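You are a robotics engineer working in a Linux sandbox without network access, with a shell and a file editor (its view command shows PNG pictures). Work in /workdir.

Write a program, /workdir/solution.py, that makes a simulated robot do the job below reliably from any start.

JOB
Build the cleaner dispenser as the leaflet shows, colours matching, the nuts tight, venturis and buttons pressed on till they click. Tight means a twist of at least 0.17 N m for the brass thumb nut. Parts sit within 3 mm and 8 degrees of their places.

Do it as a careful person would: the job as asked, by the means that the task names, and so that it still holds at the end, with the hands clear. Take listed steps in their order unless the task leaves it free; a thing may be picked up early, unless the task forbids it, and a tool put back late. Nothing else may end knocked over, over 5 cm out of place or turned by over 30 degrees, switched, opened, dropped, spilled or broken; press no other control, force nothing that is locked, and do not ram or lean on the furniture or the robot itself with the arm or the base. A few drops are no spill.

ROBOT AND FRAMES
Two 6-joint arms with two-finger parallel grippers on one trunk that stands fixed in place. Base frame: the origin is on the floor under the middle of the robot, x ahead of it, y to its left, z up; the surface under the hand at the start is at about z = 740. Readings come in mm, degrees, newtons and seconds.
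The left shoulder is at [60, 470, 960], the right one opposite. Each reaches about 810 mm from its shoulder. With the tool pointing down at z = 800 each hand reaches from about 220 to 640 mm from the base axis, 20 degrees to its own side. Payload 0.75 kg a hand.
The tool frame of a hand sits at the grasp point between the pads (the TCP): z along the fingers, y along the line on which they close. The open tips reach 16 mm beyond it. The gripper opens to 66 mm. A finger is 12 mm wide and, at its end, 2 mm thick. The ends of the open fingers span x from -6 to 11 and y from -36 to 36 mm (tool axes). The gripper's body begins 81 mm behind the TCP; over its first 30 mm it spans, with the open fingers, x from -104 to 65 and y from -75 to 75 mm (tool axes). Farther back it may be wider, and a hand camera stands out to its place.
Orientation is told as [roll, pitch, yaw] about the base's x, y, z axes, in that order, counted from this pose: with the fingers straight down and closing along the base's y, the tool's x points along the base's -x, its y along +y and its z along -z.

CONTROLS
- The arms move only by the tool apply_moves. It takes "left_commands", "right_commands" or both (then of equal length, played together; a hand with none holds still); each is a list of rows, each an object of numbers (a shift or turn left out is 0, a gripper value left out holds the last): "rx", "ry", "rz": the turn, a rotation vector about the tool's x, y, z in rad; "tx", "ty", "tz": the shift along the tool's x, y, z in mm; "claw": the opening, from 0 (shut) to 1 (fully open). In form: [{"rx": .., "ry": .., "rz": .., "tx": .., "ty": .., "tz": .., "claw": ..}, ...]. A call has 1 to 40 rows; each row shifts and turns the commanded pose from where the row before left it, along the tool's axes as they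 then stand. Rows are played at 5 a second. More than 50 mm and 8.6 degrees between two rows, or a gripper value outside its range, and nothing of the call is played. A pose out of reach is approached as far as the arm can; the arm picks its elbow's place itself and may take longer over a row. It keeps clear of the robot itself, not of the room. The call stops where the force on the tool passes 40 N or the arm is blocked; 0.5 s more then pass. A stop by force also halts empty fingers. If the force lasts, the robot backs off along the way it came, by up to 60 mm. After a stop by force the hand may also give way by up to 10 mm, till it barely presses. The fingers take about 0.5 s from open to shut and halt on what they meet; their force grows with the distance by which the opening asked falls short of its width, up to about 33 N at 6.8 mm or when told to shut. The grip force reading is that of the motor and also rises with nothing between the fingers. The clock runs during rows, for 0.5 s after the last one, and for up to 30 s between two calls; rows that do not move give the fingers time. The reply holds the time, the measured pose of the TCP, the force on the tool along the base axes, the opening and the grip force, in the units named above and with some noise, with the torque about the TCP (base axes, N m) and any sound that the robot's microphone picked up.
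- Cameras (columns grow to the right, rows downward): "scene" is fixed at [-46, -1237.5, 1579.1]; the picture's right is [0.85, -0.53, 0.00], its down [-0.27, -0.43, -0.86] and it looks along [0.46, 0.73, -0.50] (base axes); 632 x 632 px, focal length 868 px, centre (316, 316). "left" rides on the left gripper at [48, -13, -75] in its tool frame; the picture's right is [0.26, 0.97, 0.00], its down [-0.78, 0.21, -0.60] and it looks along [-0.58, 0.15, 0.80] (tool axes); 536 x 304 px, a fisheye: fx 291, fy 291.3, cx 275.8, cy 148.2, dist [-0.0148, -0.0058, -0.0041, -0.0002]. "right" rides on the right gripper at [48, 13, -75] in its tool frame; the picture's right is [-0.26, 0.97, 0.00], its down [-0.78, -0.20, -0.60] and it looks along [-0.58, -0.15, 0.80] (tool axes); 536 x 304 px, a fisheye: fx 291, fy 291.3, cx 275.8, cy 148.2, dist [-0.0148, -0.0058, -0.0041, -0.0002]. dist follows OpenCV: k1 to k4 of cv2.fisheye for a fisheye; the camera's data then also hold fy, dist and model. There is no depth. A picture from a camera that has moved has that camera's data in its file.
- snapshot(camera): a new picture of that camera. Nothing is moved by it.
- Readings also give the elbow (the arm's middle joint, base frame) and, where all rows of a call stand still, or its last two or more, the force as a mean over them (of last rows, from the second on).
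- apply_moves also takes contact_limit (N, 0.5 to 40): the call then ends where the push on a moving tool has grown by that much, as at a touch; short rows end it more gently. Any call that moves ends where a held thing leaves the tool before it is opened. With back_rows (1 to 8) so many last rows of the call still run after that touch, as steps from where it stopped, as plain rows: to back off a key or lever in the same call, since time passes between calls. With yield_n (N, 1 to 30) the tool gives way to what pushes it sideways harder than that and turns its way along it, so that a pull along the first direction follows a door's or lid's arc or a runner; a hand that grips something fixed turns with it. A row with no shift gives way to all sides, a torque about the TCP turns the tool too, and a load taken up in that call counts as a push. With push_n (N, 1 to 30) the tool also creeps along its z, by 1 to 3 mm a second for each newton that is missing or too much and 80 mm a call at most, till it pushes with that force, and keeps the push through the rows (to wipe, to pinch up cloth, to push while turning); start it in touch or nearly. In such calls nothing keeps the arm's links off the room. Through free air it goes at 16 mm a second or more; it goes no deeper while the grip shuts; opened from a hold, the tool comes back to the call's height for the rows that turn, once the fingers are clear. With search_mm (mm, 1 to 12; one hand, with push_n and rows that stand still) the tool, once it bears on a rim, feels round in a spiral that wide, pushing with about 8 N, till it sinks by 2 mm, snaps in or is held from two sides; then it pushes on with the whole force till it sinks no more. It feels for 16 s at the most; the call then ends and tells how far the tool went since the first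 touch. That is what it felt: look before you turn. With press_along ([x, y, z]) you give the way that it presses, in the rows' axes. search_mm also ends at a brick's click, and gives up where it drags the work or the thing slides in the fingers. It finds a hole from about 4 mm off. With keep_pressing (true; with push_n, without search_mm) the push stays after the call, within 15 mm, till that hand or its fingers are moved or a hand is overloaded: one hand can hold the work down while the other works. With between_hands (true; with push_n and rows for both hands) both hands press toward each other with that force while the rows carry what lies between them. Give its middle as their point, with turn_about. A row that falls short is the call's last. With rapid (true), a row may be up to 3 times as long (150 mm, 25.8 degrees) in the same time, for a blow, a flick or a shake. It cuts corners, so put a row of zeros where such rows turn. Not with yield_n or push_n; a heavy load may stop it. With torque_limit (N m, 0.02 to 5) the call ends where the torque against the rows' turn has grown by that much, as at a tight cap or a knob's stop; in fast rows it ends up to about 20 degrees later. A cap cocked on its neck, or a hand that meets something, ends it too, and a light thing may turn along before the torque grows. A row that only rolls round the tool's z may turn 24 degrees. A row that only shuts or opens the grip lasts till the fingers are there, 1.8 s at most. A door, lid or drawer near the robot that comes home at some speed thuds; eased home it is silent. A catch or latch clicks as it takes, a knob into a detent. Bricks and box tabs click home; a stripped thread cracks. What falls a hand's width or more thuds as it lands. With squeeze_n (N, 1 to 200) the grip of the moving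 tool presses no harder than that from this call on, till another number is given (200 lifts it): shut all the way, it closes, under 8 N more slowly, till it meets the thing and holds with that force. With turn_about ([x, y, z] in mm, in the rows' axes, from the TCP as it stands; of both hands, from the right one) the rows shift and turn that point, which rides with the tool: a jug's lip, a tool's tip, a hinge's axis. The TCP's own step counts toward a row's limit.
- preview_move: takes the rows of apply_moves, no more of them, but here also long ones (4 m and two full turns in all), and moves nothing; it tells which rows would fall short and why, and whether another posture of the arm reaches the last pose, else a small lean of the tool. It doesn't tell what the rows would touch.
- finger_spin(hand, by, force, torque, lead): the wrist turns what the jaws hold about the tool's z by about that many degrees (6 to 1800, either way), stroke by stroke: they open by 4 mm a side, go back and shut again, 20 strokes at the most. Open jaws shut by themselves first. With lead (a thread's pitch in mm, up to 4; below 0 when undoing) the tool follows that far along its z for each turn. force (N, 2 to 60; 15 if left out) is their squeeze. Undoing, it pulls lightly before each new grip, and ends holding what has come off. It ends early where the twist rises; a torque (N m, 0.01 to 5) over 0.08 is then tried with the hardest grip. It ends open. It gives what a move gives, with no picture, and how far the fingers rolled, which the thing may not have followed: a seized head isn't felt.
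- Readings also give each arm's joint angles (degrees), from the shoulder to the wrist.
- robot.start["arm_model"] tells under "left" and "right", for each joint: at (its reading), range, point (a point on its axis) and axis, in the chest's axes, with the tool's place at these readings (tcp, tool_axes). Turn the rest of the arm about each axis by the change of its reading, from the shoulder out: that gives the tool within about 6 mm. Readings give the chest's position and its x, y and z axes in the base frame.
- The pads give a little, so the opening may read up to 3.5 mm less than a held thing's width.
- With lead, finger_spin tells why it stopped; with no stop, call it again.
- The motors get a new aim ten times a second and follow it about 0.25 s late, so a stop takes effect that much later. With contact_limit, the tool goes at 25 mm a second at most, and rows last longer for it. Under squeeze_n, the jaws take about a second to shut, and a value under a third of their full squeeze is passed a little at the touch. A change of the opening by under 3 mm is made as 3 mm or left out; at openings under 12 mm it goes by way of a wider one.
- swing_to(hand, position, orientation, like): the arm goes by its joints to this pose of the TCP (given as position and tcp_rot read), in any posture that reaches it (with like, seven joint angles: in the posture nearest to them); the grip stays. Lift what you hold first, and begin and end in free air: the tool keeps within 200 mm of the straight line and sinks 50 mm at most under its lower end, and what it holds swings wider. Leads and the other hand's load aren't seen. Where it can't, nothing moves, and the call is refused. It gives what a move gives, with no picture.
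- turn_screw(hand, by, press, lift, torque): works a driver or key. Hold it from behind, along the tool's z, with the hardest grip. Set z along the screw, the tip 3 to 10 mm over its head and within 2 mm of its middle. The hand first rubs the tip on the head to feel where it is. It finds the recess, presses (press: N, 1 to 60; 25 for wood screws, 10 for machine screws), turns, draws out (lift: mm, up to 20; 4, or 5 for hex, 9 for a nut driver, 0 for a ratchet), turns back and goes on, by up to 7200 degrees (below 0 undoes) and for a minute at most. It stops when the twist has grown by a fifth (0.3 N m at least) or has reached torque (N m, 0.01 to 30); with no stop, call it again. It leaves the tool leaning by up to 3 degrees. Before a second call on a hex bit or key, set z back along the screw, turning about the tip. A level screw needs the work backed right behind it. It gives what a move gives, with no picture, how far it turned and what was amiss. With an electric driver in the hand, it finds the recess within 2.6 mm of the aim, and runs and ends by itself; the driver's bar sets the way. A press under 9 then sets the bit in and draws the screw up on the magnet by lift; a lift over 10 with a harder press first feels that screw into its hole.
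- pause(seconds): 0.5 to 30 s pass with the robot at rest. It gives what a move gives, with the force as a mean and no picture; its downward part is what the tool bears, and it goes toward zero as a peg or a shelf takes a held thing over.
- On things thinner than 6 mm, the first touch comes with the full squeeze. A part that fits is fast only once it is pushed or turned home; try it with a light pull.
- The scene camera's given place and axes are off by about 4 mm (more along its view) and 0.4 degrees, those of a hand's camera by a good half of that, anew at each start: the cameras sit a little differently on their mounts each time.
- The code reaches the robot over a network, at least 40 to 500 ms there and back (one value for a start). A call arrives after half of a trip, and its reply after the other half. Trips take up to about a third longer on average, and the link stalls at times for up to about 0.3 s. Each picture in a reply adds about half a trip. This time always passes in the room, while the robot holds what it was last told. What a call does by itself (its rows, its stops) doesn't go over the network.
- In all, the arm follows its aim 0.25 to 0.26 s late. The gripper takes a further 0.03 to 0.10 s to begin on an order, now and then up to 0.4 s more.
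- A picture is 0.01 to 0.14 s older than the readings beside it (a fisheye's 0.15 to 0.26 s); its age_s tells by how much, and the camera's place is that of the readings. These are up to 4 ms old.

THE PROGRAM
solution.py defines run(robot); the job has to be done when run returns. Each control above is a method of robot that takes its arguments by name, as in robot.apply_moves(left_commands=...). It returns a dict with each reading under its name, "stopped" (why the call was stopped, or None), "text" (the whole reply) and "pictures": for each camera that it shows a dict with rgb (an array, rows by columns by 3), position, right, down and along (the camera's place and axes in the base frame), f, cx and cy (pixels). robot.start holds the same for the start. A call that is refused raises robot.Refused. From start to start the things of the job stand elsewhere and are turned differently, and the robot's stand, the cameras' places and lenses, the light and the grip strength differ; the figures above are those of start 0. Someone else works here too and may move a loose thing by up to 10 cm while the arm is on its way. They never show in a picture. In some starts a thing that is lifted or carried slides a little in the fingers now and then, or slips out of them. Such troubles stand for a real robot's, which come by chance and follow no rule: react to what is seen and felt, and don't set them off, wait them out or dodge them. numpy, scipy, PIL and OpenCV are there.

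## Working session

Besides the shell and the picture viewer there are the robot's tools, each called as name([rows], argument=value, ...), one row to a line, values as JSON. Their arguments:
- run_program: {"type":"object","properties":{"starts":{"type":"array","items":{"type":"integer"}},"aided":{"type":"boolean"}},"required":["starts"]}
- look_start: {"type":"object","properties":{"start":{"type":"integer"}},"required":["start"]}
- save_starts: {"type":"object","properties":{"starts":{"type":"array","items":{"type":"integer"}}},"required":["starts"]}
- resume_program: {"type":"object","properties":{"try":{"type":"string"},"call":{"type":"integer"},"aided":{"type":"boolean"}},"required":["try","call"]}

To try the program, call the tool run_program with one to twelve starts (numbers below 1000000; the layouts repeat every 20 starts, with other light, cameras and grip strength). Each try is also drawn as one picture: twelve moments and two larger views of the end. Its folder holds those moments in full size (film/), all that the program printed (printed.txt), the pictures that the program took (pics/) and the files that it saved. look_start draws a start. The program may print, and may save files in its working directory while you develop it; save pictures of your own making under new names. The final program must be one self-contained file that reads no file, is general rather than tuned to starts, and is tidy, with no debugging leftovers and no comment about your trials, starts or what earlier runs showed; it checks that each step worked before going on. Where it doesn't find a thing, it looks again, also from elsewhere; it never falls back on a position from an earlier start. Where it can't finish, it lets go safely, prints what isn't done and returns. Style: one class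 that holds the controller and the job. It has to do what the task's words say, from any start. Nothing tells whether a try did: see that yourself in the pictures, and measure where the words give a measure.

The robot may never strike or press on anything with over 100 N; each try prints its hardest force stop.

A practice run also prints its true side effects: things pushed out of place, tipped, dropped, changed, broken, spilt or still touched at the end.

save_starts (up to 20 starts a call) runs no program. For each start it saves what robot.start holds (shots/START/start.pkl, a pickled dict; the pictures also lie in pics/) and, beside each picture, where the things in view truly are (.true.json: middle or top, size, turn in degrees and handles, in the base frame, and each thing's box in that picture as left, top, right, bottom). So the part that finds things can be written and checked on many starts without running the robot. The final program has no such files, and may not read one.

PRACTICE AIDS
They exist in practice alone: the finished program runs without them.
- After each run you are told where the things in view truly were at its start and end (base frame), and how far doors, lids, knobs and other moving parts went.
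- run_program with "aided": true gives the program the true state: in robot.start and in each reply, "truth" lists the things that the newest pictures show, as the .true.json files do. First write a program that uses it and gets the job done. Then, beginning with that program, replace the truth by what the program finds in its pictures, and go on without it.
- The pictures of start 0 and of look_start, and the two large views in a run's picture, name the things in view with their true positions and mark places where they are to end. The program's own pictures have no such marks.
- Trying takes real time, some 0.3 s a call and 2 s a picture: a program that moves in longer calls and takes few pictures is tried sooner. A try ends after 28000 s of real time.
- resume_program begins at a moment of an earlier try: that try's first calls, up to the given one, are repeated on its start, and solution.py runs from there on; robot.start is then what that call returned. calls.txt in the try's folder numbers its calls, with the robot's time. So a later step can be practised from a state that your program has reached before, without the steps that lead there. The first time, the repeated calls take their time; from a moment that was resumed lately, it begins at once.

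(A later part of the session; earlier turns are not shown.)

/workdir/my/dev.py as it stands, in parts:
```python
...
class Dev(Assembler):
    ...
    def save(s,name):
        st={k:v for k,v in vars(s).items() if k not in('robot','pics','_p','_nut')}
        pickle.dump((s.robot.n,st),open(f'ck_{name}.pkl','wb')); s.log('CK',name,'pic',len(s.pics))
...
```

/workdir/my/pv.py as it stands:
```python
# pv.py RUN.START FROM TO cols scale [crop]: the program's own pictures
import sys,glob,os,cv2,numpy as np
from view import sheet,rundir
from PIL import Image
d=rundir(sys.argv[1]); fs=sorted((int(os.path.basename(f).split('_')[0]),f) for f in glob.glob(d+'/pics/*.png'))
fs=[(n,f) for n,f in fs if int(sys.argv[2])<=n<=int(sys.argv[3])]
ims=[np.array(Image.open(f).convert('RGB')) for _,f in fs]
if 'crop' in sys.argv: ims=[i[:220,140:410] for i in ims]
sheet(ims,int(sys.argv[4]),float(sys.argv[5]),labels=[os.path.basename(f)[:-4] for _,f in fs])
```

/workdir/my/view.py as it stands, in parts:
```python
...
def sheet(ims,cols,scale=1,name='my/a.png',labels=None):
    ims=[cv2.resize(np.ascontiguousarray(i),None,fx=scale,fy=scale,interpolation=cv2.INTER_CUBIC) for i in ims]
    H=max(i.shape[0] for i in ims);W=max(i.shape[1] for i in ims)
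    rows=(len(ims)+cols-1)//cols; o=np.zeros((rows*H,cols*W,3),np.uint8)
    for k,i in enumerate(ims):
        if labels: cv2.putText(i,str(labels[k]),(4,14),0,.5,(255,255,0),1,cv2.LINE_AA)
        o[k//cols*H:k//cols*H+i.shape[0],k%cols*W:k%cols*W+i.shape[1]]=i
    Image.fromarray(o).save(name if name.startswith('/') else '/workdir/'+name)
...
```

View /workdir/runs/075_start516/film.png

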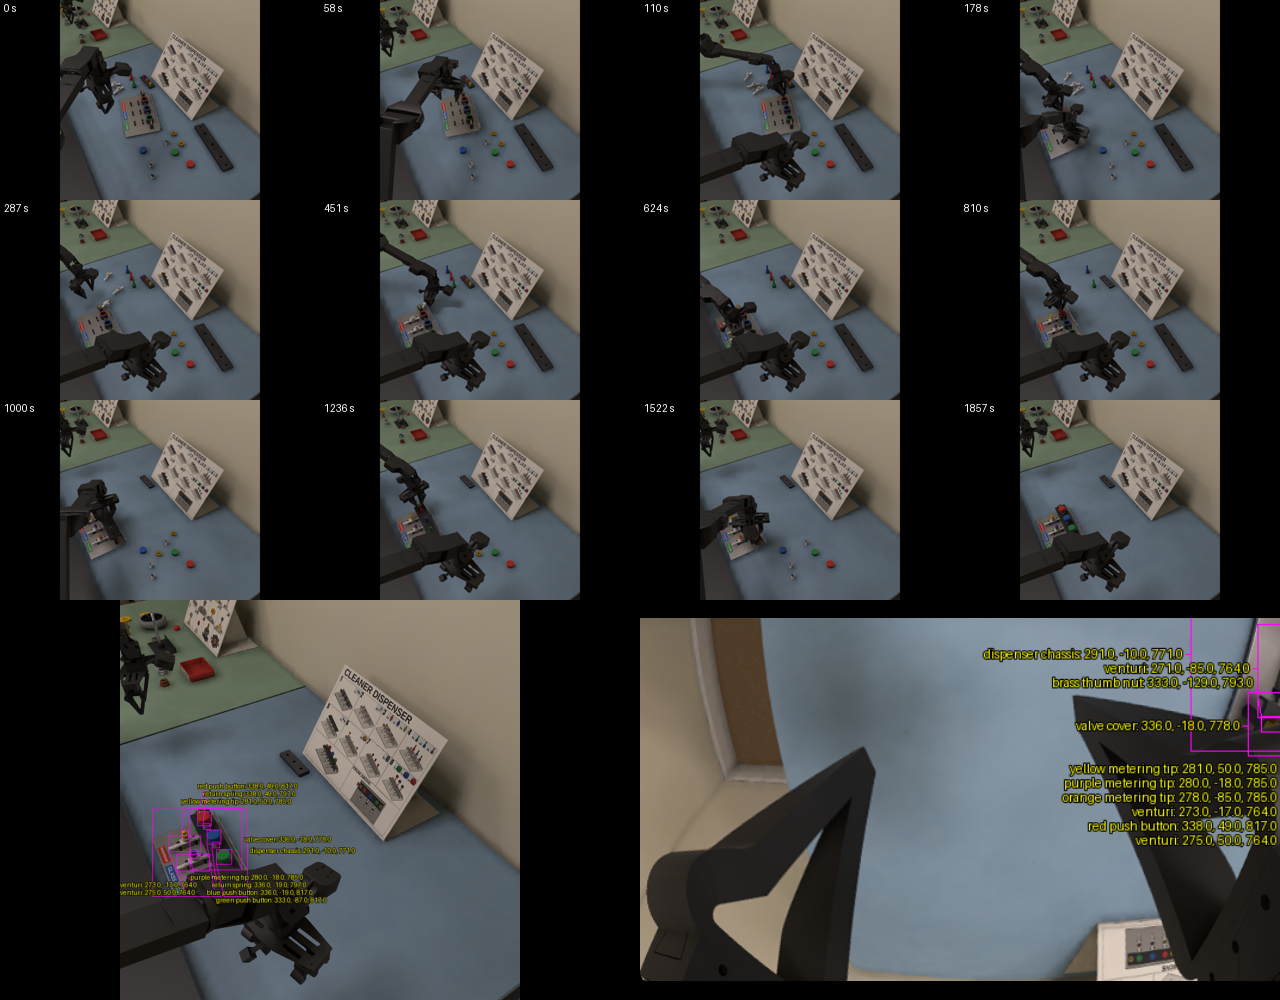

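```bash
cd /workdir; python3 - <<'E'
import glob,os,cv2,numpy as np
from PIL import Image
ims=[]
for s in range(510,520):
    f=sorted(glob.glob(f'runs/075_start{s}/film/11_*'))[0]
    im=np.array(Image.open(f).convert('RGB'))
    h,w=im.shape[:2]
    c=im[int(h*.42):int(h*.82),int(w*.0):int(w*.40)]
    c=cv2.resize(c,(380,380),interpolation=cv2.INTER_CUBIC)
    c=np.clip(c*1.35,0,255).astype(np.uint8)
    cv2.putText(c,str(s),(5,20),0,0.7,(255,255,0),2)
    ims.append(c)
print(im.shape)
Image.fromarray(np.vstack([np.hstack(ims[:5]),np.hstack(ims[5:])])).save('my/ends_075.png')
for s in range(510,520):
    fs=sorted(glob.glob(f'runs/075_start{s}/pics/*.png'),key=lambda f:int(os.path.basename(f).split('_')[0]))
    print(s,len(fs),[os.path.basename(f) for f in fs[-4:]])
E
tail -12 runs/075_start510/calls.txt | cut -c1-200; cat src/k_nut.py src/l_build.py
```

```text
(400, 640, 3)
510 125 ['1039_right.png', '1043_right.png', '1051_right.png', '1070_right.png']
511 119 ['986_right.png', '990_right.png', '998_right.png', '1015_right.png']
512 112 ['967_right.png', '971_right.png', '979_right.png', '993_right.png']
513 127 ['1087_right.png', '1091_right.png', '1099_right.png', '1117_right.png']
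514 112 ['952_right.png', '956_right.png', '964_right.png', '983_right.png']
515 127 ['1067_right.png', '1071_right.png', '1079_right.png', '1095_right.png']
516 136 ['1127_right.png', '1131_right.png', '1139_right.png', '1163_right.png']
517 123 ['1027_right.png', '1031_right.png', '1039_right.png', '1055_right.png']
518 111 ['963_right.png', '967_right.png', '976_right.png', '992_right.png']
519 124 ['1012_right.png', '1016_right.png', '1024_right.png', '1045_right.png']
998 1728.9 s pause
999 1729.9 s swing_to
1000 1731.1 s pause
1001 1732.1 s swing_to
1002 1733.3 s pause
1003 1734.4 s swing_to
1004 1735.6 s pause
1005 1737.4 s apply_moves
1006 1739.9 s apply_moves
1007 1740.2 s snapshot
1008 1742.2 s apply_moves
1009 1746.5 s apply_moves

    # ------------------------------------------------------------ tightening

    def around_nut(self, arm, nut, degrees, above=0.0):
        """The tool at a nut, rolled clockwise, so that only the wrist's joints move to keep the pads on the nut."""
        wrist = carry(self.place_of(nut), (WRIST + FINGERTIP[2] + 3.5 + above) * UP)
        axes = leaning(bearing(arm, wrist), 0) @ about_z(degrees) @ turn([0, -PAD[0] / (WRIST + PAD[2]), 0])
        return pose(axes, wrist + WRIST * axes[:, 2])

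    def roll_aim(self, arm, nut, degrees, above=0.0):
        tool = self.around_nut(arm, nut, degrees, above)
        return aim_for(arm, self.angles_for(arm, tool, upright_angles(arm, tool)), 0)

    def grip_nut(self, arm, nut, degrees):
        """Rolls the open fingers to an angle above a nut, looks how far it has got and grips it."""
        insist(self.swing(arm, self.roll_aim(arm, nut, degrees, 20)))
        self.loosen(self.chassis, [1, 1, 0, 0, 0, 0.4])
        self.loosen(nut, [0, 0, 1, 0, 0, 0])
        require(self.measure(self.look(arm), nut), "the nut is not to be seen on its stud")
        self.align(arm, self.around_nut(arm, nut, degrees), PAD, 1.6)
        self.relax(arm)
        self.set_fingers(arm, 0)
        require(abs(arm.opening - NUT_WIDTH) <= 2, "the fingers did not close on the nut")

    def turn_nut(self, arm, nut, sweep, limit):
        """One stroke of the wrist, so many degrees to either side. Tells whether the twist has reached a limit."""
        self.grip_nut(arm, nut, -sweep)
        aims = [self.roll_aim(arm, nut, degrees) for degrees in np.linspace(-sweep, sweep, 41)[1:]]
        stopped = self.play_aims(arm, aims, rest=0, torque_limit=limit)
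        reached = "torque" in (stopped or "") or arm.torque[2] > limit + WRIST_FRICTION
        self.relax(arm)
        self.set_fingers(arm, room_for(NUT_WIDTH))
        self.glide(arm, shift(0, 0, 20) @ self.tool(arm), step=15)
        require(reached or not stopped, stopped)
        return reached

    def tighten(self, nut):
        """Runs a nut down in long strokes, and pulls it tight in slow ones."""
        arm = min(self.arms, key=lambda arm: strain(arm, self.around_nut(arm, nut, 0)))
        self.take_turn(arm)
        self.approach(arm, self.around_nut(arm, nut, 0, 25), PAD, room_for(NUT_WIDTH))
        self.check_chassis(self.look(arm))
        for stroke in range(12):
            bears = self.turn_nut(arm, nut, LONG_STROKE, SNUG) or stroke > 7
            tight = bears and any(self.turn_nut(arm, nut, SLOW_STROKE, twist) for twist in TIGHT)
            if tight and nut.frame[2, 3] < SEATS["nut"][0] + 4:
                return
        raise RuntimeError("the nut does not get tight")

    # ------------------------------------------------------------ the job

    def build(self):
        steps = list(STEPS)
        try:
            self.persist(self.get_ready)
            self.persist(self.draw_chassis_near)
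            for arm in self.arms:
                self.persist(self.calibrate, arm, CALIBRATION_VIEWS[1:3])
            while steps:
                self.persist(self.install, *steps[0])
                steps.pop(0)
            print("The dispenser is built.")
        except Exception as failure:
            print(f"Stopped: {failure}. Not done:", ", ".join(f"{colour} {kind}" for kind, colour, _ in steps))
        for arm in self.arms:
            with suppress(Exception):
                self.persist(self.retire, arm)

    def retire(self, arm):
        """Puts down what a hand still holds and takes it off the work."""
        if arm.held:
            self.lay_down(arm)
        self.park(arm)
```

View /workdir/my/ends_075.png

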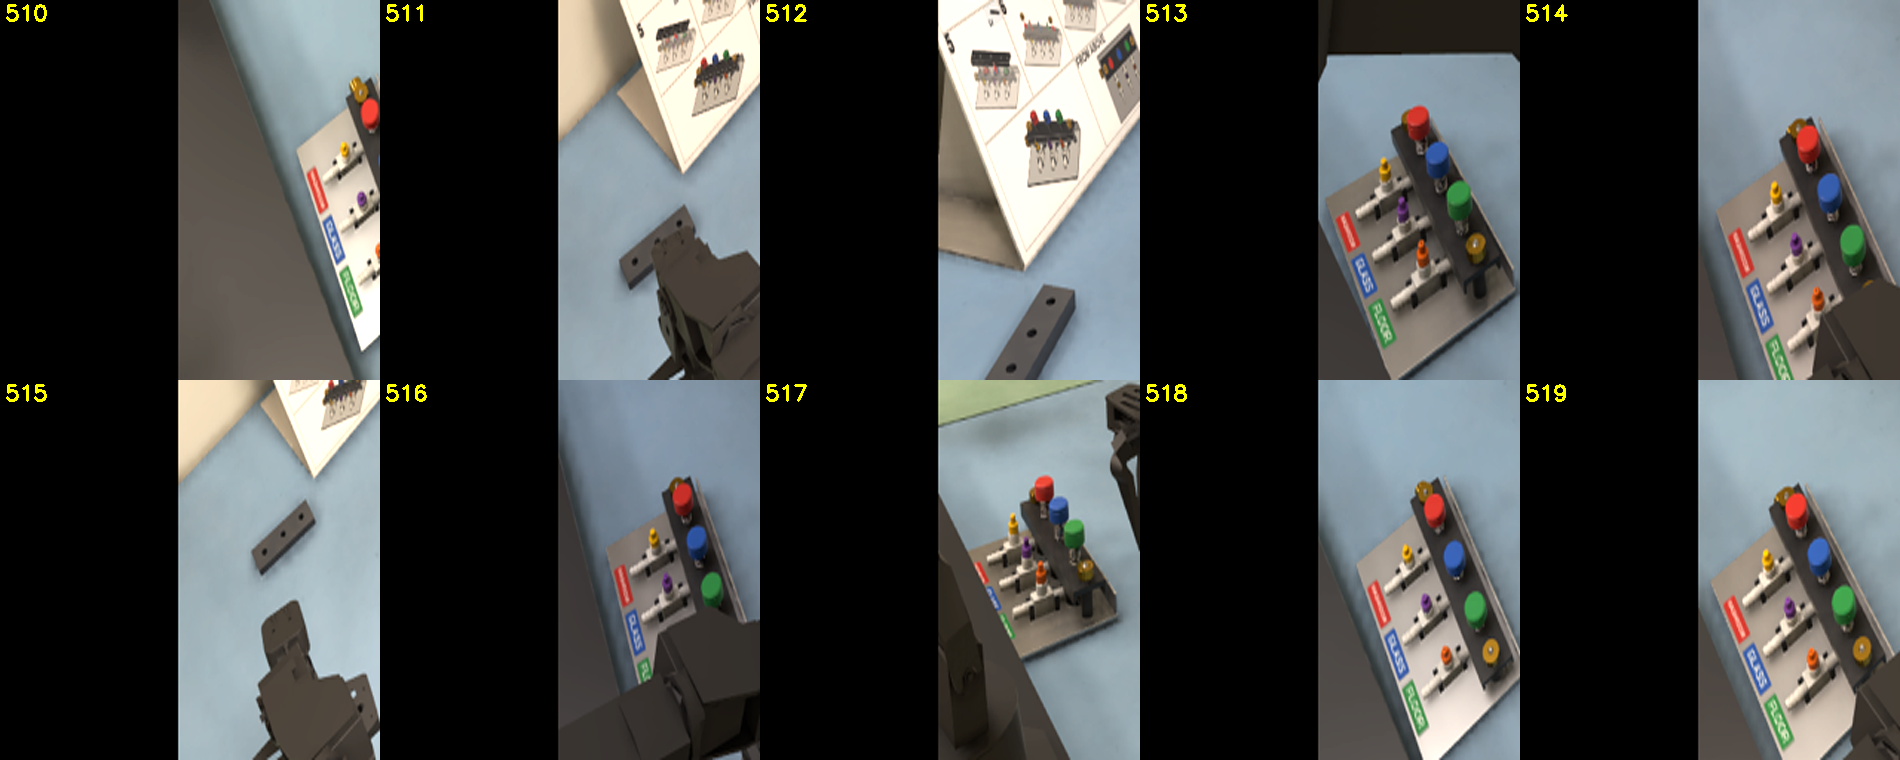

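```bash
cd /workdir; python3 - <<'E'
import glob,os,cv2,numpy as np
from PIL import Image
ims=[]
for s in (510,511,512,515):
    f=sorted(glob.glob(f'runs/075_start{s}/film/11_*'))[0]
    im=np.array(Image.open(f).convert('RGB'))[:,120:520]
    c=cv2.resize(im,(480,480),interpolation=cv2.INTER_CUBIC)
    cv2.putText(c,str(s),(5,20),0,0.7,(255,255,0),2)
    ims.append(c)
top=np.hstack(ims)
ims=[]
for s in range(510,520):
    fs=sorted(glob.glob(f'runs/075_start{s}/pics/*.png'),key=lambda f:int(os.path.basename(f).split('_')[0]))
    im=np.array(Image.open(fs[-1]).convert('RGB'))
    c=cv2.resize(im,(384,218),interpolation=cv2.INTER_AREA)
    cv2.putText(c,str(s),(5,20),0,0.7,(255,255,0),2)
    ims.append(c)
Image.fromarray(np.vstack([top,np.hstack(ims[:5]),np.hstack(ims[5:])])).save('my/ends_075b.png')
E
```

```text
(no output)
```

View /workdir/my/ends_075b.png

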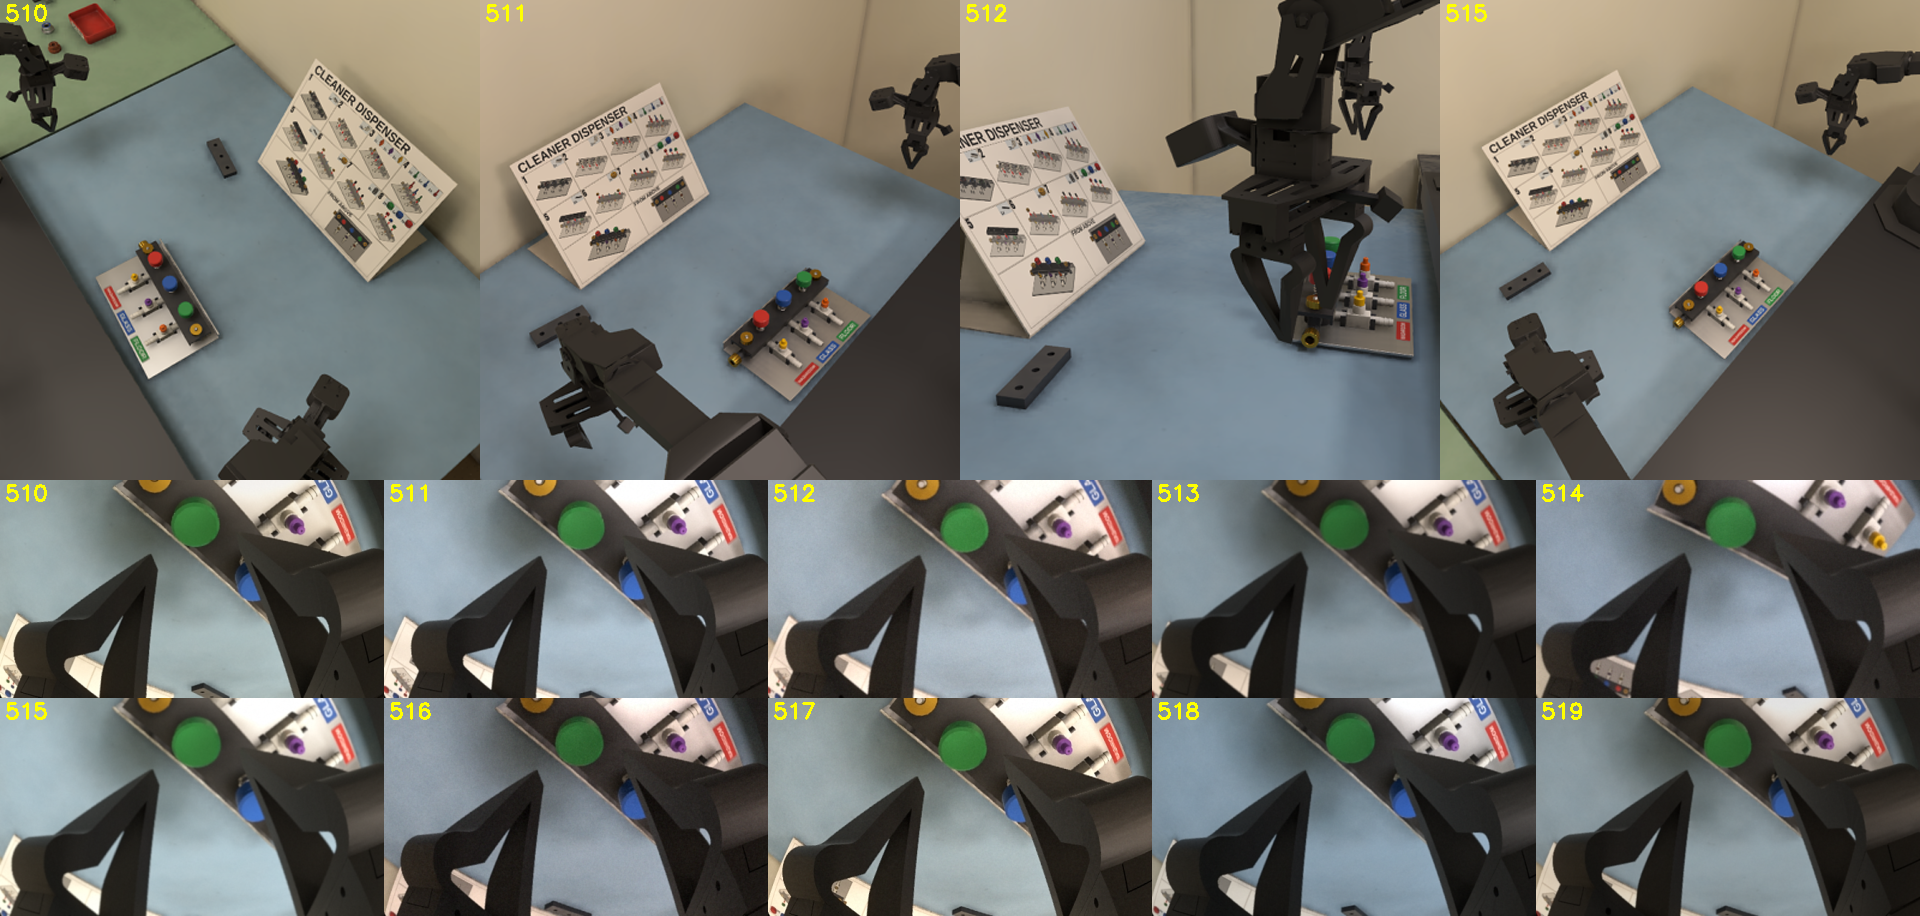

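```bash
cd /workdir; for s in 513 516 517; do echo == $s; grep -n -i -E "stop|left the|refus" runs/075_start$s/calls.txt | head; done; head -5 runs/075_start516/calls.txt
```

```text
== 513
== 516
== 517
1 0.9 s swing_to
2 2.1 s pause
3 6.1 s apply_moves
4 7.0 s swing_to
5 8.2 s pause
```

```bash
cd /workdir; cat src/i_job.py src/j_fit.py
```

```text
    # ------------------------------------------------------------ making room

    def loose_parts(self):
        return [thing for thing in self.known() if thing.holder is None and thing.kind not in ("chassis", "rack")]

    def in_the_way(self, zone, margin, mover):
        tree = cKDTree(zone)
        return [thing for thing in self.loose_parts()
                if thing is not mover and tree.query(carry(thing.frame, thing.solid.skin))[0].min() < margin]

    def clear_way(self, zone, margin, mover):
        """Puts aside whatever stands near the points that a thing, or a hand, is to pass."""
        for arm in self.arms:
            if arm.held:
                self.lay_down(arm)
        for _ in self.things:
            for thing in self.things:
                if thing is not self.rack:
                    self.seek(thing)
            blockers = self.in_the_way(zone, margin, mover)
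            if not blockers:
                return
            self.move_aside(min(blockers, key=lambda blocker: blocker.frame[0, 3]), zone)
        raise RuntimeError(f"no room for the {mover.kind}")

    def draw_chassis_near(self):
        """Drags the chassis, stretch by stretch, to where both arms reach it from above."""
        chassis, goal = self.chassis, BUILD_PLACE
        for attempt in range(7):
            if slide_between(chassis.frame, goal) < 5 + 2 * attempt:
                return
            stop, holds = self.plan_drag(goal)
            hands = np.vstack([carry(grasp.frame, HAND_SKIN) for _, grasp in holds])
            self.clear_way(np.vstack([swept(chassis.solid.skin, chassis.frame, goal),
                                      swept(hands[hands[:, 2] < 85], chassis.frame, stop)]), 16, chassis)
            self.take_turn(holds[0][0])
            try:
                self.drag_chassis([(arm, self.grip_chassis(arm, grasp)) for arm, grasp in holds], stop)
            finally:
                self.release_chassis([arm for arm, _ in holds])
        raise RuntimeError("the chassis does not come to its place")

    def plan_drag(self, goal):
        """The chassis's next stop, and its holds: both hands on the posts, or else one on the middle valve."""
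        for arms, longest in ((self.arms, 165), (self.arms, 100), ([self.right], 70), ([self.left], 70)):
            stop = partway(self.chassis.frame, goal, 1 / np.ceil(slide_between(self.chassis.frame, goal) / longest))
            suits = on_own_post if len(arms) == 2 else on_valve
            grasps = [self.choose_grasp(arm, self.chassis, stop, suits, self.loose_parts()) for arm in arms]
            if None not in grasps:
                return stop, list(zip(arms, grasps))
        raise RuntimeError("no way to take the chassis")

    def grip_chassis(self, arm, grasp):
        """Gives the pose of the tool on the chassis, once the fingers have closed."""
        chassis = self.chassis
        self.approach(arm, shift(0, 0, 15) @ hover_over(chassis.frame @ grasp.frame), PAD, room_for(grasp.width))
        require(self.remeasure(self.look(arm), chassis, [6, 6, 0, 0, 0, 2]), "the chassis is not where it was")
        self.align(arm, chassis.frame @ grasp.frame @ shift(-2, 0, 0), PAD, 1.5)
        self.set_fingers(arm, 0)
        require(abs(arm.opening - grasp.width) <= 3, "the fingers did not close on the chassis")
        return inverse(chassis.frame) @ self.tool(arm)

    def release_chassis(self, arms):
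        for arm in arms:
            self.relax(arm)
            self.set_fingers(arm, room_for(max(arm.opening, POST_WIDTH)))
        for arm in arms:
            self.lift_off(arm)
        self.take_turn(arms[0])
        self.find_chassis(arms[0])

    def drag_chassis(self, grips, goal):
        """Pulls, harder and harder, till the chassis has come as far as a goal."""
        def way_left():
            return np.ravel([((goal - self.chassis.frame) @ grip)[:3, 3] for _, grip in grips])

        way = unit(way_left())
        for force in np.divide(DRAGGING_FORCES, len(grips)):
            stopped = self.play_together([(arm, self.dragging_aims(arm, grip, goal, force)) for arm, grip in grips])
            first, last = (carry(self.tool(arm) @ inverse(grip), [x, VALVE_ROW, 0])
                           for (arm, grip), x in zip((grips[0], grips[-1]), STUDS))
            self.chassis.frame = standing(*(first + last)[:2] / 2, heading(last - first)) @ shift(0, -VALVE_ROW, 0)
            if stopped or way_left() @ way < 6:
                return

    def dragging_aims(self, arm, grip, goal, force):
        way, angles, aims = ((goal - self.chassis.frame) @ grip)[:3, 3], arm.angles, []
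        pull = force * way / max(np.linalg.norm(way), 8)
        for share in np.linspace(0, 1, 3 + int(slide_between(self.chassis.frame, goal) / 10))[1:]:
            before, angles = angles, self.angles_for(arm, partway(self.chassis.frame, goal, share) @ grip, angles)
            aims.append(aim_for(arm, angles, sense_of(angles - before), pull))
        return aims

    def draw_cover_near(self):
        """Draws the cover in till it can be taken from above."""
        arm, cover = self.right, self.cover
        self.lose(cover)
        for _ in range(6):
            self.seek(cover)
            inward = (arm.shoulder - cover.frame[:3, 3]) * [1, 1, 0]
            away = np.linalg.norm(inward)
            if away < REACH - 8:
                return self.clear_way(carry(cover.frame, cover.solid.skin), 12, cover)
            across = cover.frame[:3, 1] * np.sign(cover.frame[:3, 1] @ inward)
            hooked = away < HOOKING_REACH - arm.margin and angle_between(across, inward) < 45
            pull = (away - REACH + 20) * across if hooked else 55 * unit(inward)
            zone = swept(cover.solid.skin, cover.frame, shift(*pull) @ cover.frame)
            self.clear_way(zone, 18 if hooked else 30, cover)
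            self.rake(arm, cover, pull, hooked)
        raise RuntimeError("the cover does not come within reach")

    def rake(self, arm, thing, pull, hooked=False):
        """Slides a thing over the table, with the open fingers hooked behind it or the shut ones pressed on its top."""
        def touch(share, tilt):
            middle, radius = carry(thing.frame, thing.solid.middle), thing.solid.high[1]
            if hooked:
                point = middle - 2.5 * UP - (radius + 8 * (not share) + 10 * np.tan(np.radians(tilt + 11))) * unit(pull)
            else:
                height = middle[2] - underside(thing, thing.frame)
                point = middle + height * UP + 12 * (thing is self.cover) * unit(pull)
            return pose(leaning(heading(-pull), tilt), point + share * pull) @ shift(*-FINGER_HEEL)

        first, last = (min(range(8, 61, 2), key=lambda tilt: strain(arm, touch(share, tilt))) for share in (0, 1))
        require(strain(arm, touch(0, first)) < np.inf, f"the {thing.kind} is too far away")
        self.take_turn(arm)
        self.approach(arm, raised(arm, touch(0, first), 30, FINGER_HEEL), FINGER_HEEL, FULL_OPENING * hooked)
        self.loosen(thing, [1.5, 1.5, 0, 0, 0, 1])
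        self.review(self.look(arm), thing, needed=True)
        require(thing.frame is not None, f"the {thing.kind} is not where it was")
        self.align(arm, shift(0, 0, 0 if hooked else 3) @ touch(0, first), FINGER_HEEL, 2.5)
        path = [touch(share, first + share * (last - first)) for share in np.linspace(0, 1, 5)]
        self.glide(arm, *path, step=10, rest=3, force=(not hooked) * RAKING_FORCE * (0.4 * unit(pull) - UP))
        self.glide(arm, shift(*25 * UP - 8 * unit(pull)) @ self.tool(arm), step=10)
        thing.frame = shift(*pull) @ thing.frame
        self.lose(thing)

    def get_ready(self):
        for arm in self.arms:
            self.relax(arm)
            self.park(arm)
        self.find_chassis(self.left)
        for arm in self.arms:
            self.calibrate(arm, CALIBRATION_VIEWS)
            self.survey(arm, [thing for thing in self.things if self.arm_for(thing) is arm], 3)

    # ------------------------------------------------------------ fitting

    def off_seat(self, thing, seat):
        """Where a thing is, counted from its seat on the chassis."""
        return inverse(self.chassis.frame @ seat) @ self.place_of(thing)

    def over_seat(self, arm, seat, height):
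        """The pose of the tool with the held thing so high over its seat."""
        thing = arm.held
        level = min(height, SEATS["cover"][1] - 4 - seat[2, 3] if thing is self.cover else 0)
        tool = self.chassis.frame @ seat @ shift(0, 0, level) @ inverse(thing.frame)
        return raised(arm, tool, height - level, thing.frame[:3, 3])

    def check_chassis(self, view):
        if not self.remeasure(view, self.chassis, [6, 6, 0, 0, 0, 2]):
            self.find_chassis(view.arm)
            raise RuntimeError("the chassis has moved")

    def height_over(self, arm, seat):
        return self.off_seat(arm.held, seat)[2, 3]

    def feel_in(self, arm):
        """Lets the held thing, which bears on a rim, feel around for its opening."""
        self.play_aims(arm, [], rest=3, push_n=8, search_mm=4, press_along=(-self.tool(arm)[2, :3]).tolist())
        self.relax(arm)

    def offer(self, arm, seat):
        """Lets the held thing down till it has entered its place. Gives the seat, turned to suit."""
        thing = arm.held
        entry = SEATS[thing.kind][1] - seat[2, 3]
        seat = inverse(self.chassis.frame) @ self.turned_to_suit(arm, self.chassis.frame @ seat)
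        self.approach(arm, self.over_seat(arm, seat, entry + 9), thing.frame[:3, 3])
        for attempt, (x, y) in enumerate(TRIAL_SHIFTS):
            view, seen = self.inspect(arm)
            require(seen or self.share_shown(view, thing) > 0.75, f"the {thing.kind} is not to be seen in the fingers")
            self.check_chassis(view)
            trial = shift(x, y, 0) @ shift(*ENTRY_SHIFTS.get(thing.kind, (0, 0)), 0) @ seat
            self.align(arm, self.over_seat(arm, trial, entry + 3), thing.frame[:3, 3], 0.7)
            insist(self.settle(arm, self.over_seat(arm, trial, entry - 6)))
            if self.height_over(arm, seat) > entry - 2.5 and (attempt or thing.kind == "venturi"):
                self.feel_in(arm)
            *aside, height = self.off_seat(thing, seat)[:3, 3]
            if height < entry - 2.5 and np.hypot(*aside) < 6:
                return seat
            self.glide(arm, shift(0, 0, 10) @ self.tool(arm), step=6)
        raise RuntimeError(f"the {thing.kind} does not enter its place")

    def lower(self, arm, seat):
        """Lets the held thing down to its seat in short steps, feeling its way where it catches."""
        catches = 0
        while catches < 4:
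            goal = max(self.height_over(arm, seat) - 9, -1.5)
            insist(self.settle(arm, self.over_seat(arm, seat, goal)))
            height = self.height_over(arm, seat)
            if goal == -1.5 and height < (6 if arm.held.kind in PRESS_POINTS else 2.3):
                return
            if height > goal + 3.5:
                catches += 1
                self.feel_in(arm)
        raise RuntimeError(f"the {arm.held.kind} does not go down")

    def press_home(self, arm):
        """Presses down, harder and harder, till it clicks."""
        angles = arm.angles
        for force in PRESSING_FORCES[:3] if arm.held else PRESSING_FORCES:
            if self.has_clicked() or self.swing(arm, pressing_aim(arm, angles, force)):
                break

    def press_on_top(self, thing):
        """Presses on a part with the fingertips of the handier arm."""
        height, opening, azimuths = PRESS_POINTS[thing.kind]
        obstacles = self.obstacles([thing])

        def touch(azimuth, tilt, above):
            top = levelled(self.place_of(thing), self.place_of(thing)[2, 3] + height + above)
            return top @ pose(leaning(azimuth, tilt), [0, 0, 0]) @ shift(*-FINGERTIP)

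        options = [(self.pose_cost(arm, touch(*way, 0), opening - 13, obstacles) + way[1] / 2, arm, way)
                   for arm in self.arms for way in product(azimuths, range(0, 25, 4))]
        cost, arm, way = min(options, key=lambda option: option[0])
        require(cost < np.inf, f"no way to press the {thing.kind}")
        self.take_turn(arm)
        self.approach(arm, raised(arm, touch(*way, 0), 25, FINGERTIP), FINGERTIP, opening)
        view = self.look(arm)
        self.check_chassis(view)
        self.measure(view, thing)
        self.align(arm, raised(arm, touch(*way, 0), 14, FINGERTIP), FINGERTIP, 1.0)
        insist(self.settle(arm, raised(arm, touch(*way, 0), -3, FINGERTIP)))
        self.press_home(arm)
        self.relax(arm)
        self.lift_off(arm)

    def has_clicked(self):
        sounds = [line for line in self.heard.splitlines() if line.startswith("heard")]
        return any("snap" in sound or "click" in sound for sound in sounds)

    def feel_for(self, arm, thing, frame):
        """Narrows the lifted fingers, and holds on to a thing that has come up with them."""
        self.set_fingers(arm, arm.grasp.width - 7)
        if is_gripped(arm, arm.grasp):
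            self.set_fingers(arm, 0)
            arm.held, thing.solid = thing, solid_of(thing.kind, thing.colour)
            self.put_down(thing, arm, frame, [3, 0.3, 3, 3, 3, 3], carry(frame, arm.grasp.point))
            raise RuntimeError(f"the {thing.kind} has come up with the fingers")

    def leave_seated(self, arm, seat):
        """Lets go of a thing on its seat and looks whether it sits there."""
        thing, in_hand = arm.held, arm.held.frame
        self.relax(arm)
        self.let_go(arm, self.chassis, seat, [0.7, 0.7, 0.5, 1, 1, 0.1 if thing.kind in ROUND_KINDS else 1])
        thing.solid = solid_of(thing.kind, thing.colour, "seated")
        for swerve in (0, 35, -35):
            point = carry(self.chassis.frame, seat[:3, 3])
            view = self.look_at(arm, point, 150, 5, swerve) if swerve else self.look(arm)
            self.measure(view, self.chassis)
            if thing.kind == "piston":
                seen = self.share_shown(view, thing) > 0.6
            else:
                seen = self.remeasure(view, thing, [2, 2, 5, 6, 6, 0])
            off = self.off_seat(thing, seat)
            thing.seated = bool(seen) and np.linalg.norm(off[:3, 3]) < 2.5 and angle_between(off[:3, 2], UP) < 6
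            if thing.seated:
                return
            if not swerve:
                self.feel_for(arm, thing, in_hand)
        thing.solid = solid_of(thing.kind, thing.colour)
        if not self.remeasure(view, thing, [5, 5, 12, 12, 12, 5]):
            self.lose(thing)
            self.upset = True
        raise RuntimeError(f"the {thing.kind} does not sit in its place")

    def fetch(self, arm, parts, seat):
        """Takes up the handiest of some parts, or the one that lies amiss on the chassis."""
        if parts[0] is self.cover and self.cover.holder is None:
            self.draw_cover_near()
        goal = self.chassis.frame @ seat
        easiest = self.choose_grasp(arm, parts[0], goal, for_fitting(60), here=goal)
        require(easiest, f"no way to set the {parts[0].kind} in")
        suits = for_fitting(max(MOST_TILT.get(parts[0].kind, 48), easiest.tilt))
        for _ in range(7):
            for thing in parts:
                self.seek(thing)
            near = [thing for thing in parts if is_perched(thing, self.place_of(thing))] or list(parts)
            near.sort(key=lambda thing: self.place_of(thing)[0, 3])
            options = [(thing, self.choose_grasp(arm, thing, goal, suits)) for thing in near]
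            thing, grasp = min(options, key=lambda option: option[1].cost if option[1] else np.inf)
            if grasp:
                self.take_turn(arm)
                return self.pick(arm, thing, grasp)
            self.make_handy(thing, goal, suits)
        raise RuntimeError(f"no way to take the {thing.kind}")

    def seat_for(self, kind, x):
        """Where a part is set on the chassis."""
        if kind == "tip":
            ports = [carry(thing.frame, 32 * UP) for thing in self.things if thing.kind == "venturi"]
            return shift(*min(ports, key=lambda port: abs(port[0] - x))[:2], SEATS[kind][0])
        row = VENTURI_ROW if kind == "venturi" else VALVE_ROW
        return shift(x, row, SEATS[kind][0] + THREAD_LENGTH * (kind == "nut"))

    def seat_part(self, parts, seat):
        """Brings one of some like parts to its seat."""
        arm = self.arm_for(parts[0])
        if arm.held and (arm.held.kind != "tip" or not arm.grasp.fits or arm.margin):
            self.lay_down(arm)
        if not arm.held:
            self.fetch(arm, parts, seat)
        self.heard = ""
        seat = self.offer(arm, seat)
        self.lower(arm, seat)
        if arm.held.kind in PRESS_POINTS and arm.grasp.tilt < 10:
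            self.press_home(arm)
        self.leave_seated(arm, seat)

    def install(self, kind, colour, x):
        """One step of the leaflet."""
        parts = [thing for thing in self.things if (thing.kind, thing.colour) == (kind, colour) and not thing.fitted]
        if not self.cover.fitted and slide_between(self.chassis.frame, BUILD_PLACE) > 14:
            self.draw_chassis_near()
        if not any(thing.seated for thing in parts):
            self.seat_part(parts, self.seat_for(kind, x))
        thing = max(parts, key=lambda thing: thing.seated)
        if kind in PRESS_POINTS and not self.has_clicked():
            self.press_on_top(thing)
            require(self.has_clicked(), f"the {kind} has not clicked")
        if kind == "nut":
            self.tighten(thing)
        thing.fitted = True
```

```bash
cd /workdir; ls runs/075_start516/pics | sort -n | tr '\n' ' ' | cut -c1-900; echo; cd my; python3 pv.py 75.516 180 330 5 0.72
```

```text
000_left.json 000_left.png 000_right.json 000_right.png 000_scene.json 000_scene.png 010_left.json 010_left.png 013_left.json 013_left.png 015_left.json 015_left.png 018_left.json 018_left.png 021_left.json 021_left.png 023_left.json 023_left.png 026_left.json 026_left.png 028_left.json 028_left.png 031_left.json 031_left.png 035_right.json 035_right.png 037_right.json 037_right.png 040_right.json 040_right.png 042_right.json 042_right.png 045_right.json 045_right.png 048_right.json 048_right.png 050_right.json 050_right.png 053_right.json 053_right.png 055_right.json 055_right.png 062_left.json 062_left.png 076_right.json 076_right.png 096_left.json 096_left.png 100_left.json 100_left.png 110_right.json 110_right.png 129_left.json 129_left.png 131_left.json 131_left.png 133_left.json 133_left.png 137_right.json 137_right.png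 139_right.json 139_right.png 145_left.json 145_left.png 155_le
```

View /workdir/my/a.png

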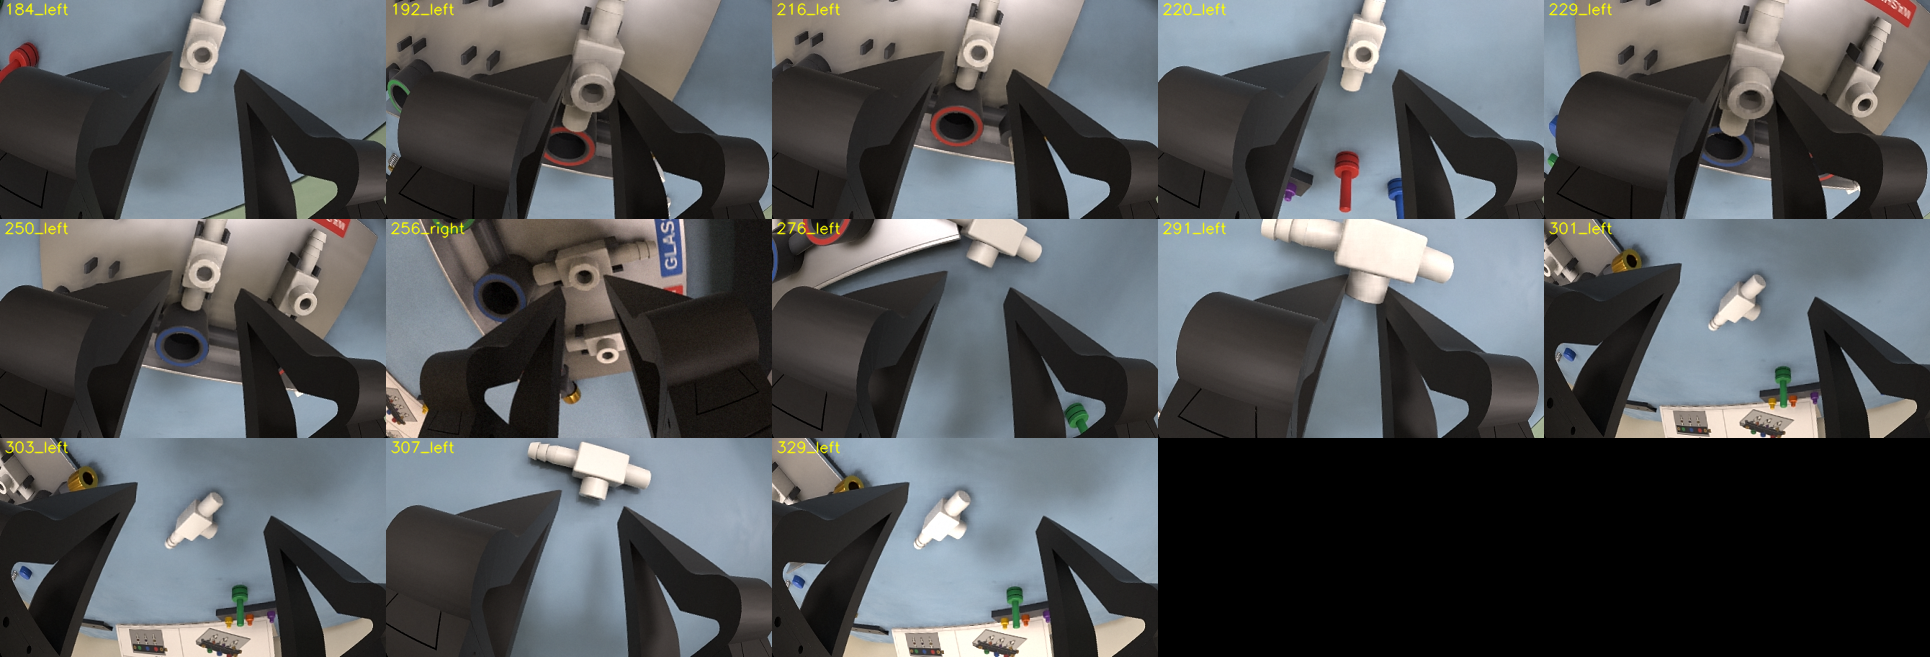

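```bash
cd /workdir/my; python3 - <<'E'
import glob,os,cv2,numpy as np
from PIL import Image
from view import sheet
def pics(s,a,b):
    fs=sorted((int(os.path.basename(f).split('_')[0]),f) for f in glob.glob(f'../runs/075_start{s}/pics/*.png'))
    return [(f'{s}:{os.path.basename(f)[:-4]}',np.array(Image.open(f).convert('RGB'))) for n,f in fs if a<=n<=b]
p=pics(516,60,183)+pics(516,330,420)
print(len(p))
sheet([i for _,i in p],6,0.6,labels=[l for l,_ in p])
E
sed -n 320,380p ../runs/075_start516/calls.txt | awk '{printf "%s:%s:%s ", $1,$2,$4}'
```

```text
28
320:579.8:apply_moves 321:580.8:swing_to 322:581.9:pause 323:583.6:apply_moves 324:589.2:apply_moves 325:590.1:swing_to 326:591.3:pause 327:591.5:snapshot 328:592.6:swing_to 329:593.6:swing_to 330:594.8:pause 331:595.7:swing_to 332:596.9:pause 333:598.5:apply_moves 334:601.0:apply_moves 335:601.2:snapshot 336:607.1:apply_moves 337:608.1:swing_to 338:609.2:pause 339:609.4:snapshot 340:611.2:apply_moves 341:612.2:swing_to 342:613.4:pause 343:614.3:swing_to 344:615.3:swing_to 345:616.5:pause 346:618.2:apply_moves 347:623.6:apply_moves 348:624.5:swing_to 349:625.7:pause 350:626.0:snapshot 351:627.7:swing_to 352:628.7:swing_to 353:629.9:pause 354:630.8:swing_to 355:631.8:swing_to 356:633.0:pause 357:633.9:swing_to 358:634.9:swing_to 359:636.1:pause 360:637.0:swing_to 361:638.2:pause 362:642.8:apply_moves 363:643.7:swing_to 364:644.9:pause 365:645.9:swing_to 366:647.0:pause 367:648.0:swing_to 368:649.1:pause 369:650.1:swing_to 370:651.2:pause 371:652.2:swing_to 372:653.4:pause 373:655.1:apply_moves 374:657.6:apply_moves 375:657.8:snapshot 376:664.4:apply_moves 377:665.4:swing_to 378:666.6:pause 379:666.8:snapshot 380:668.6:apply_moves 
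```

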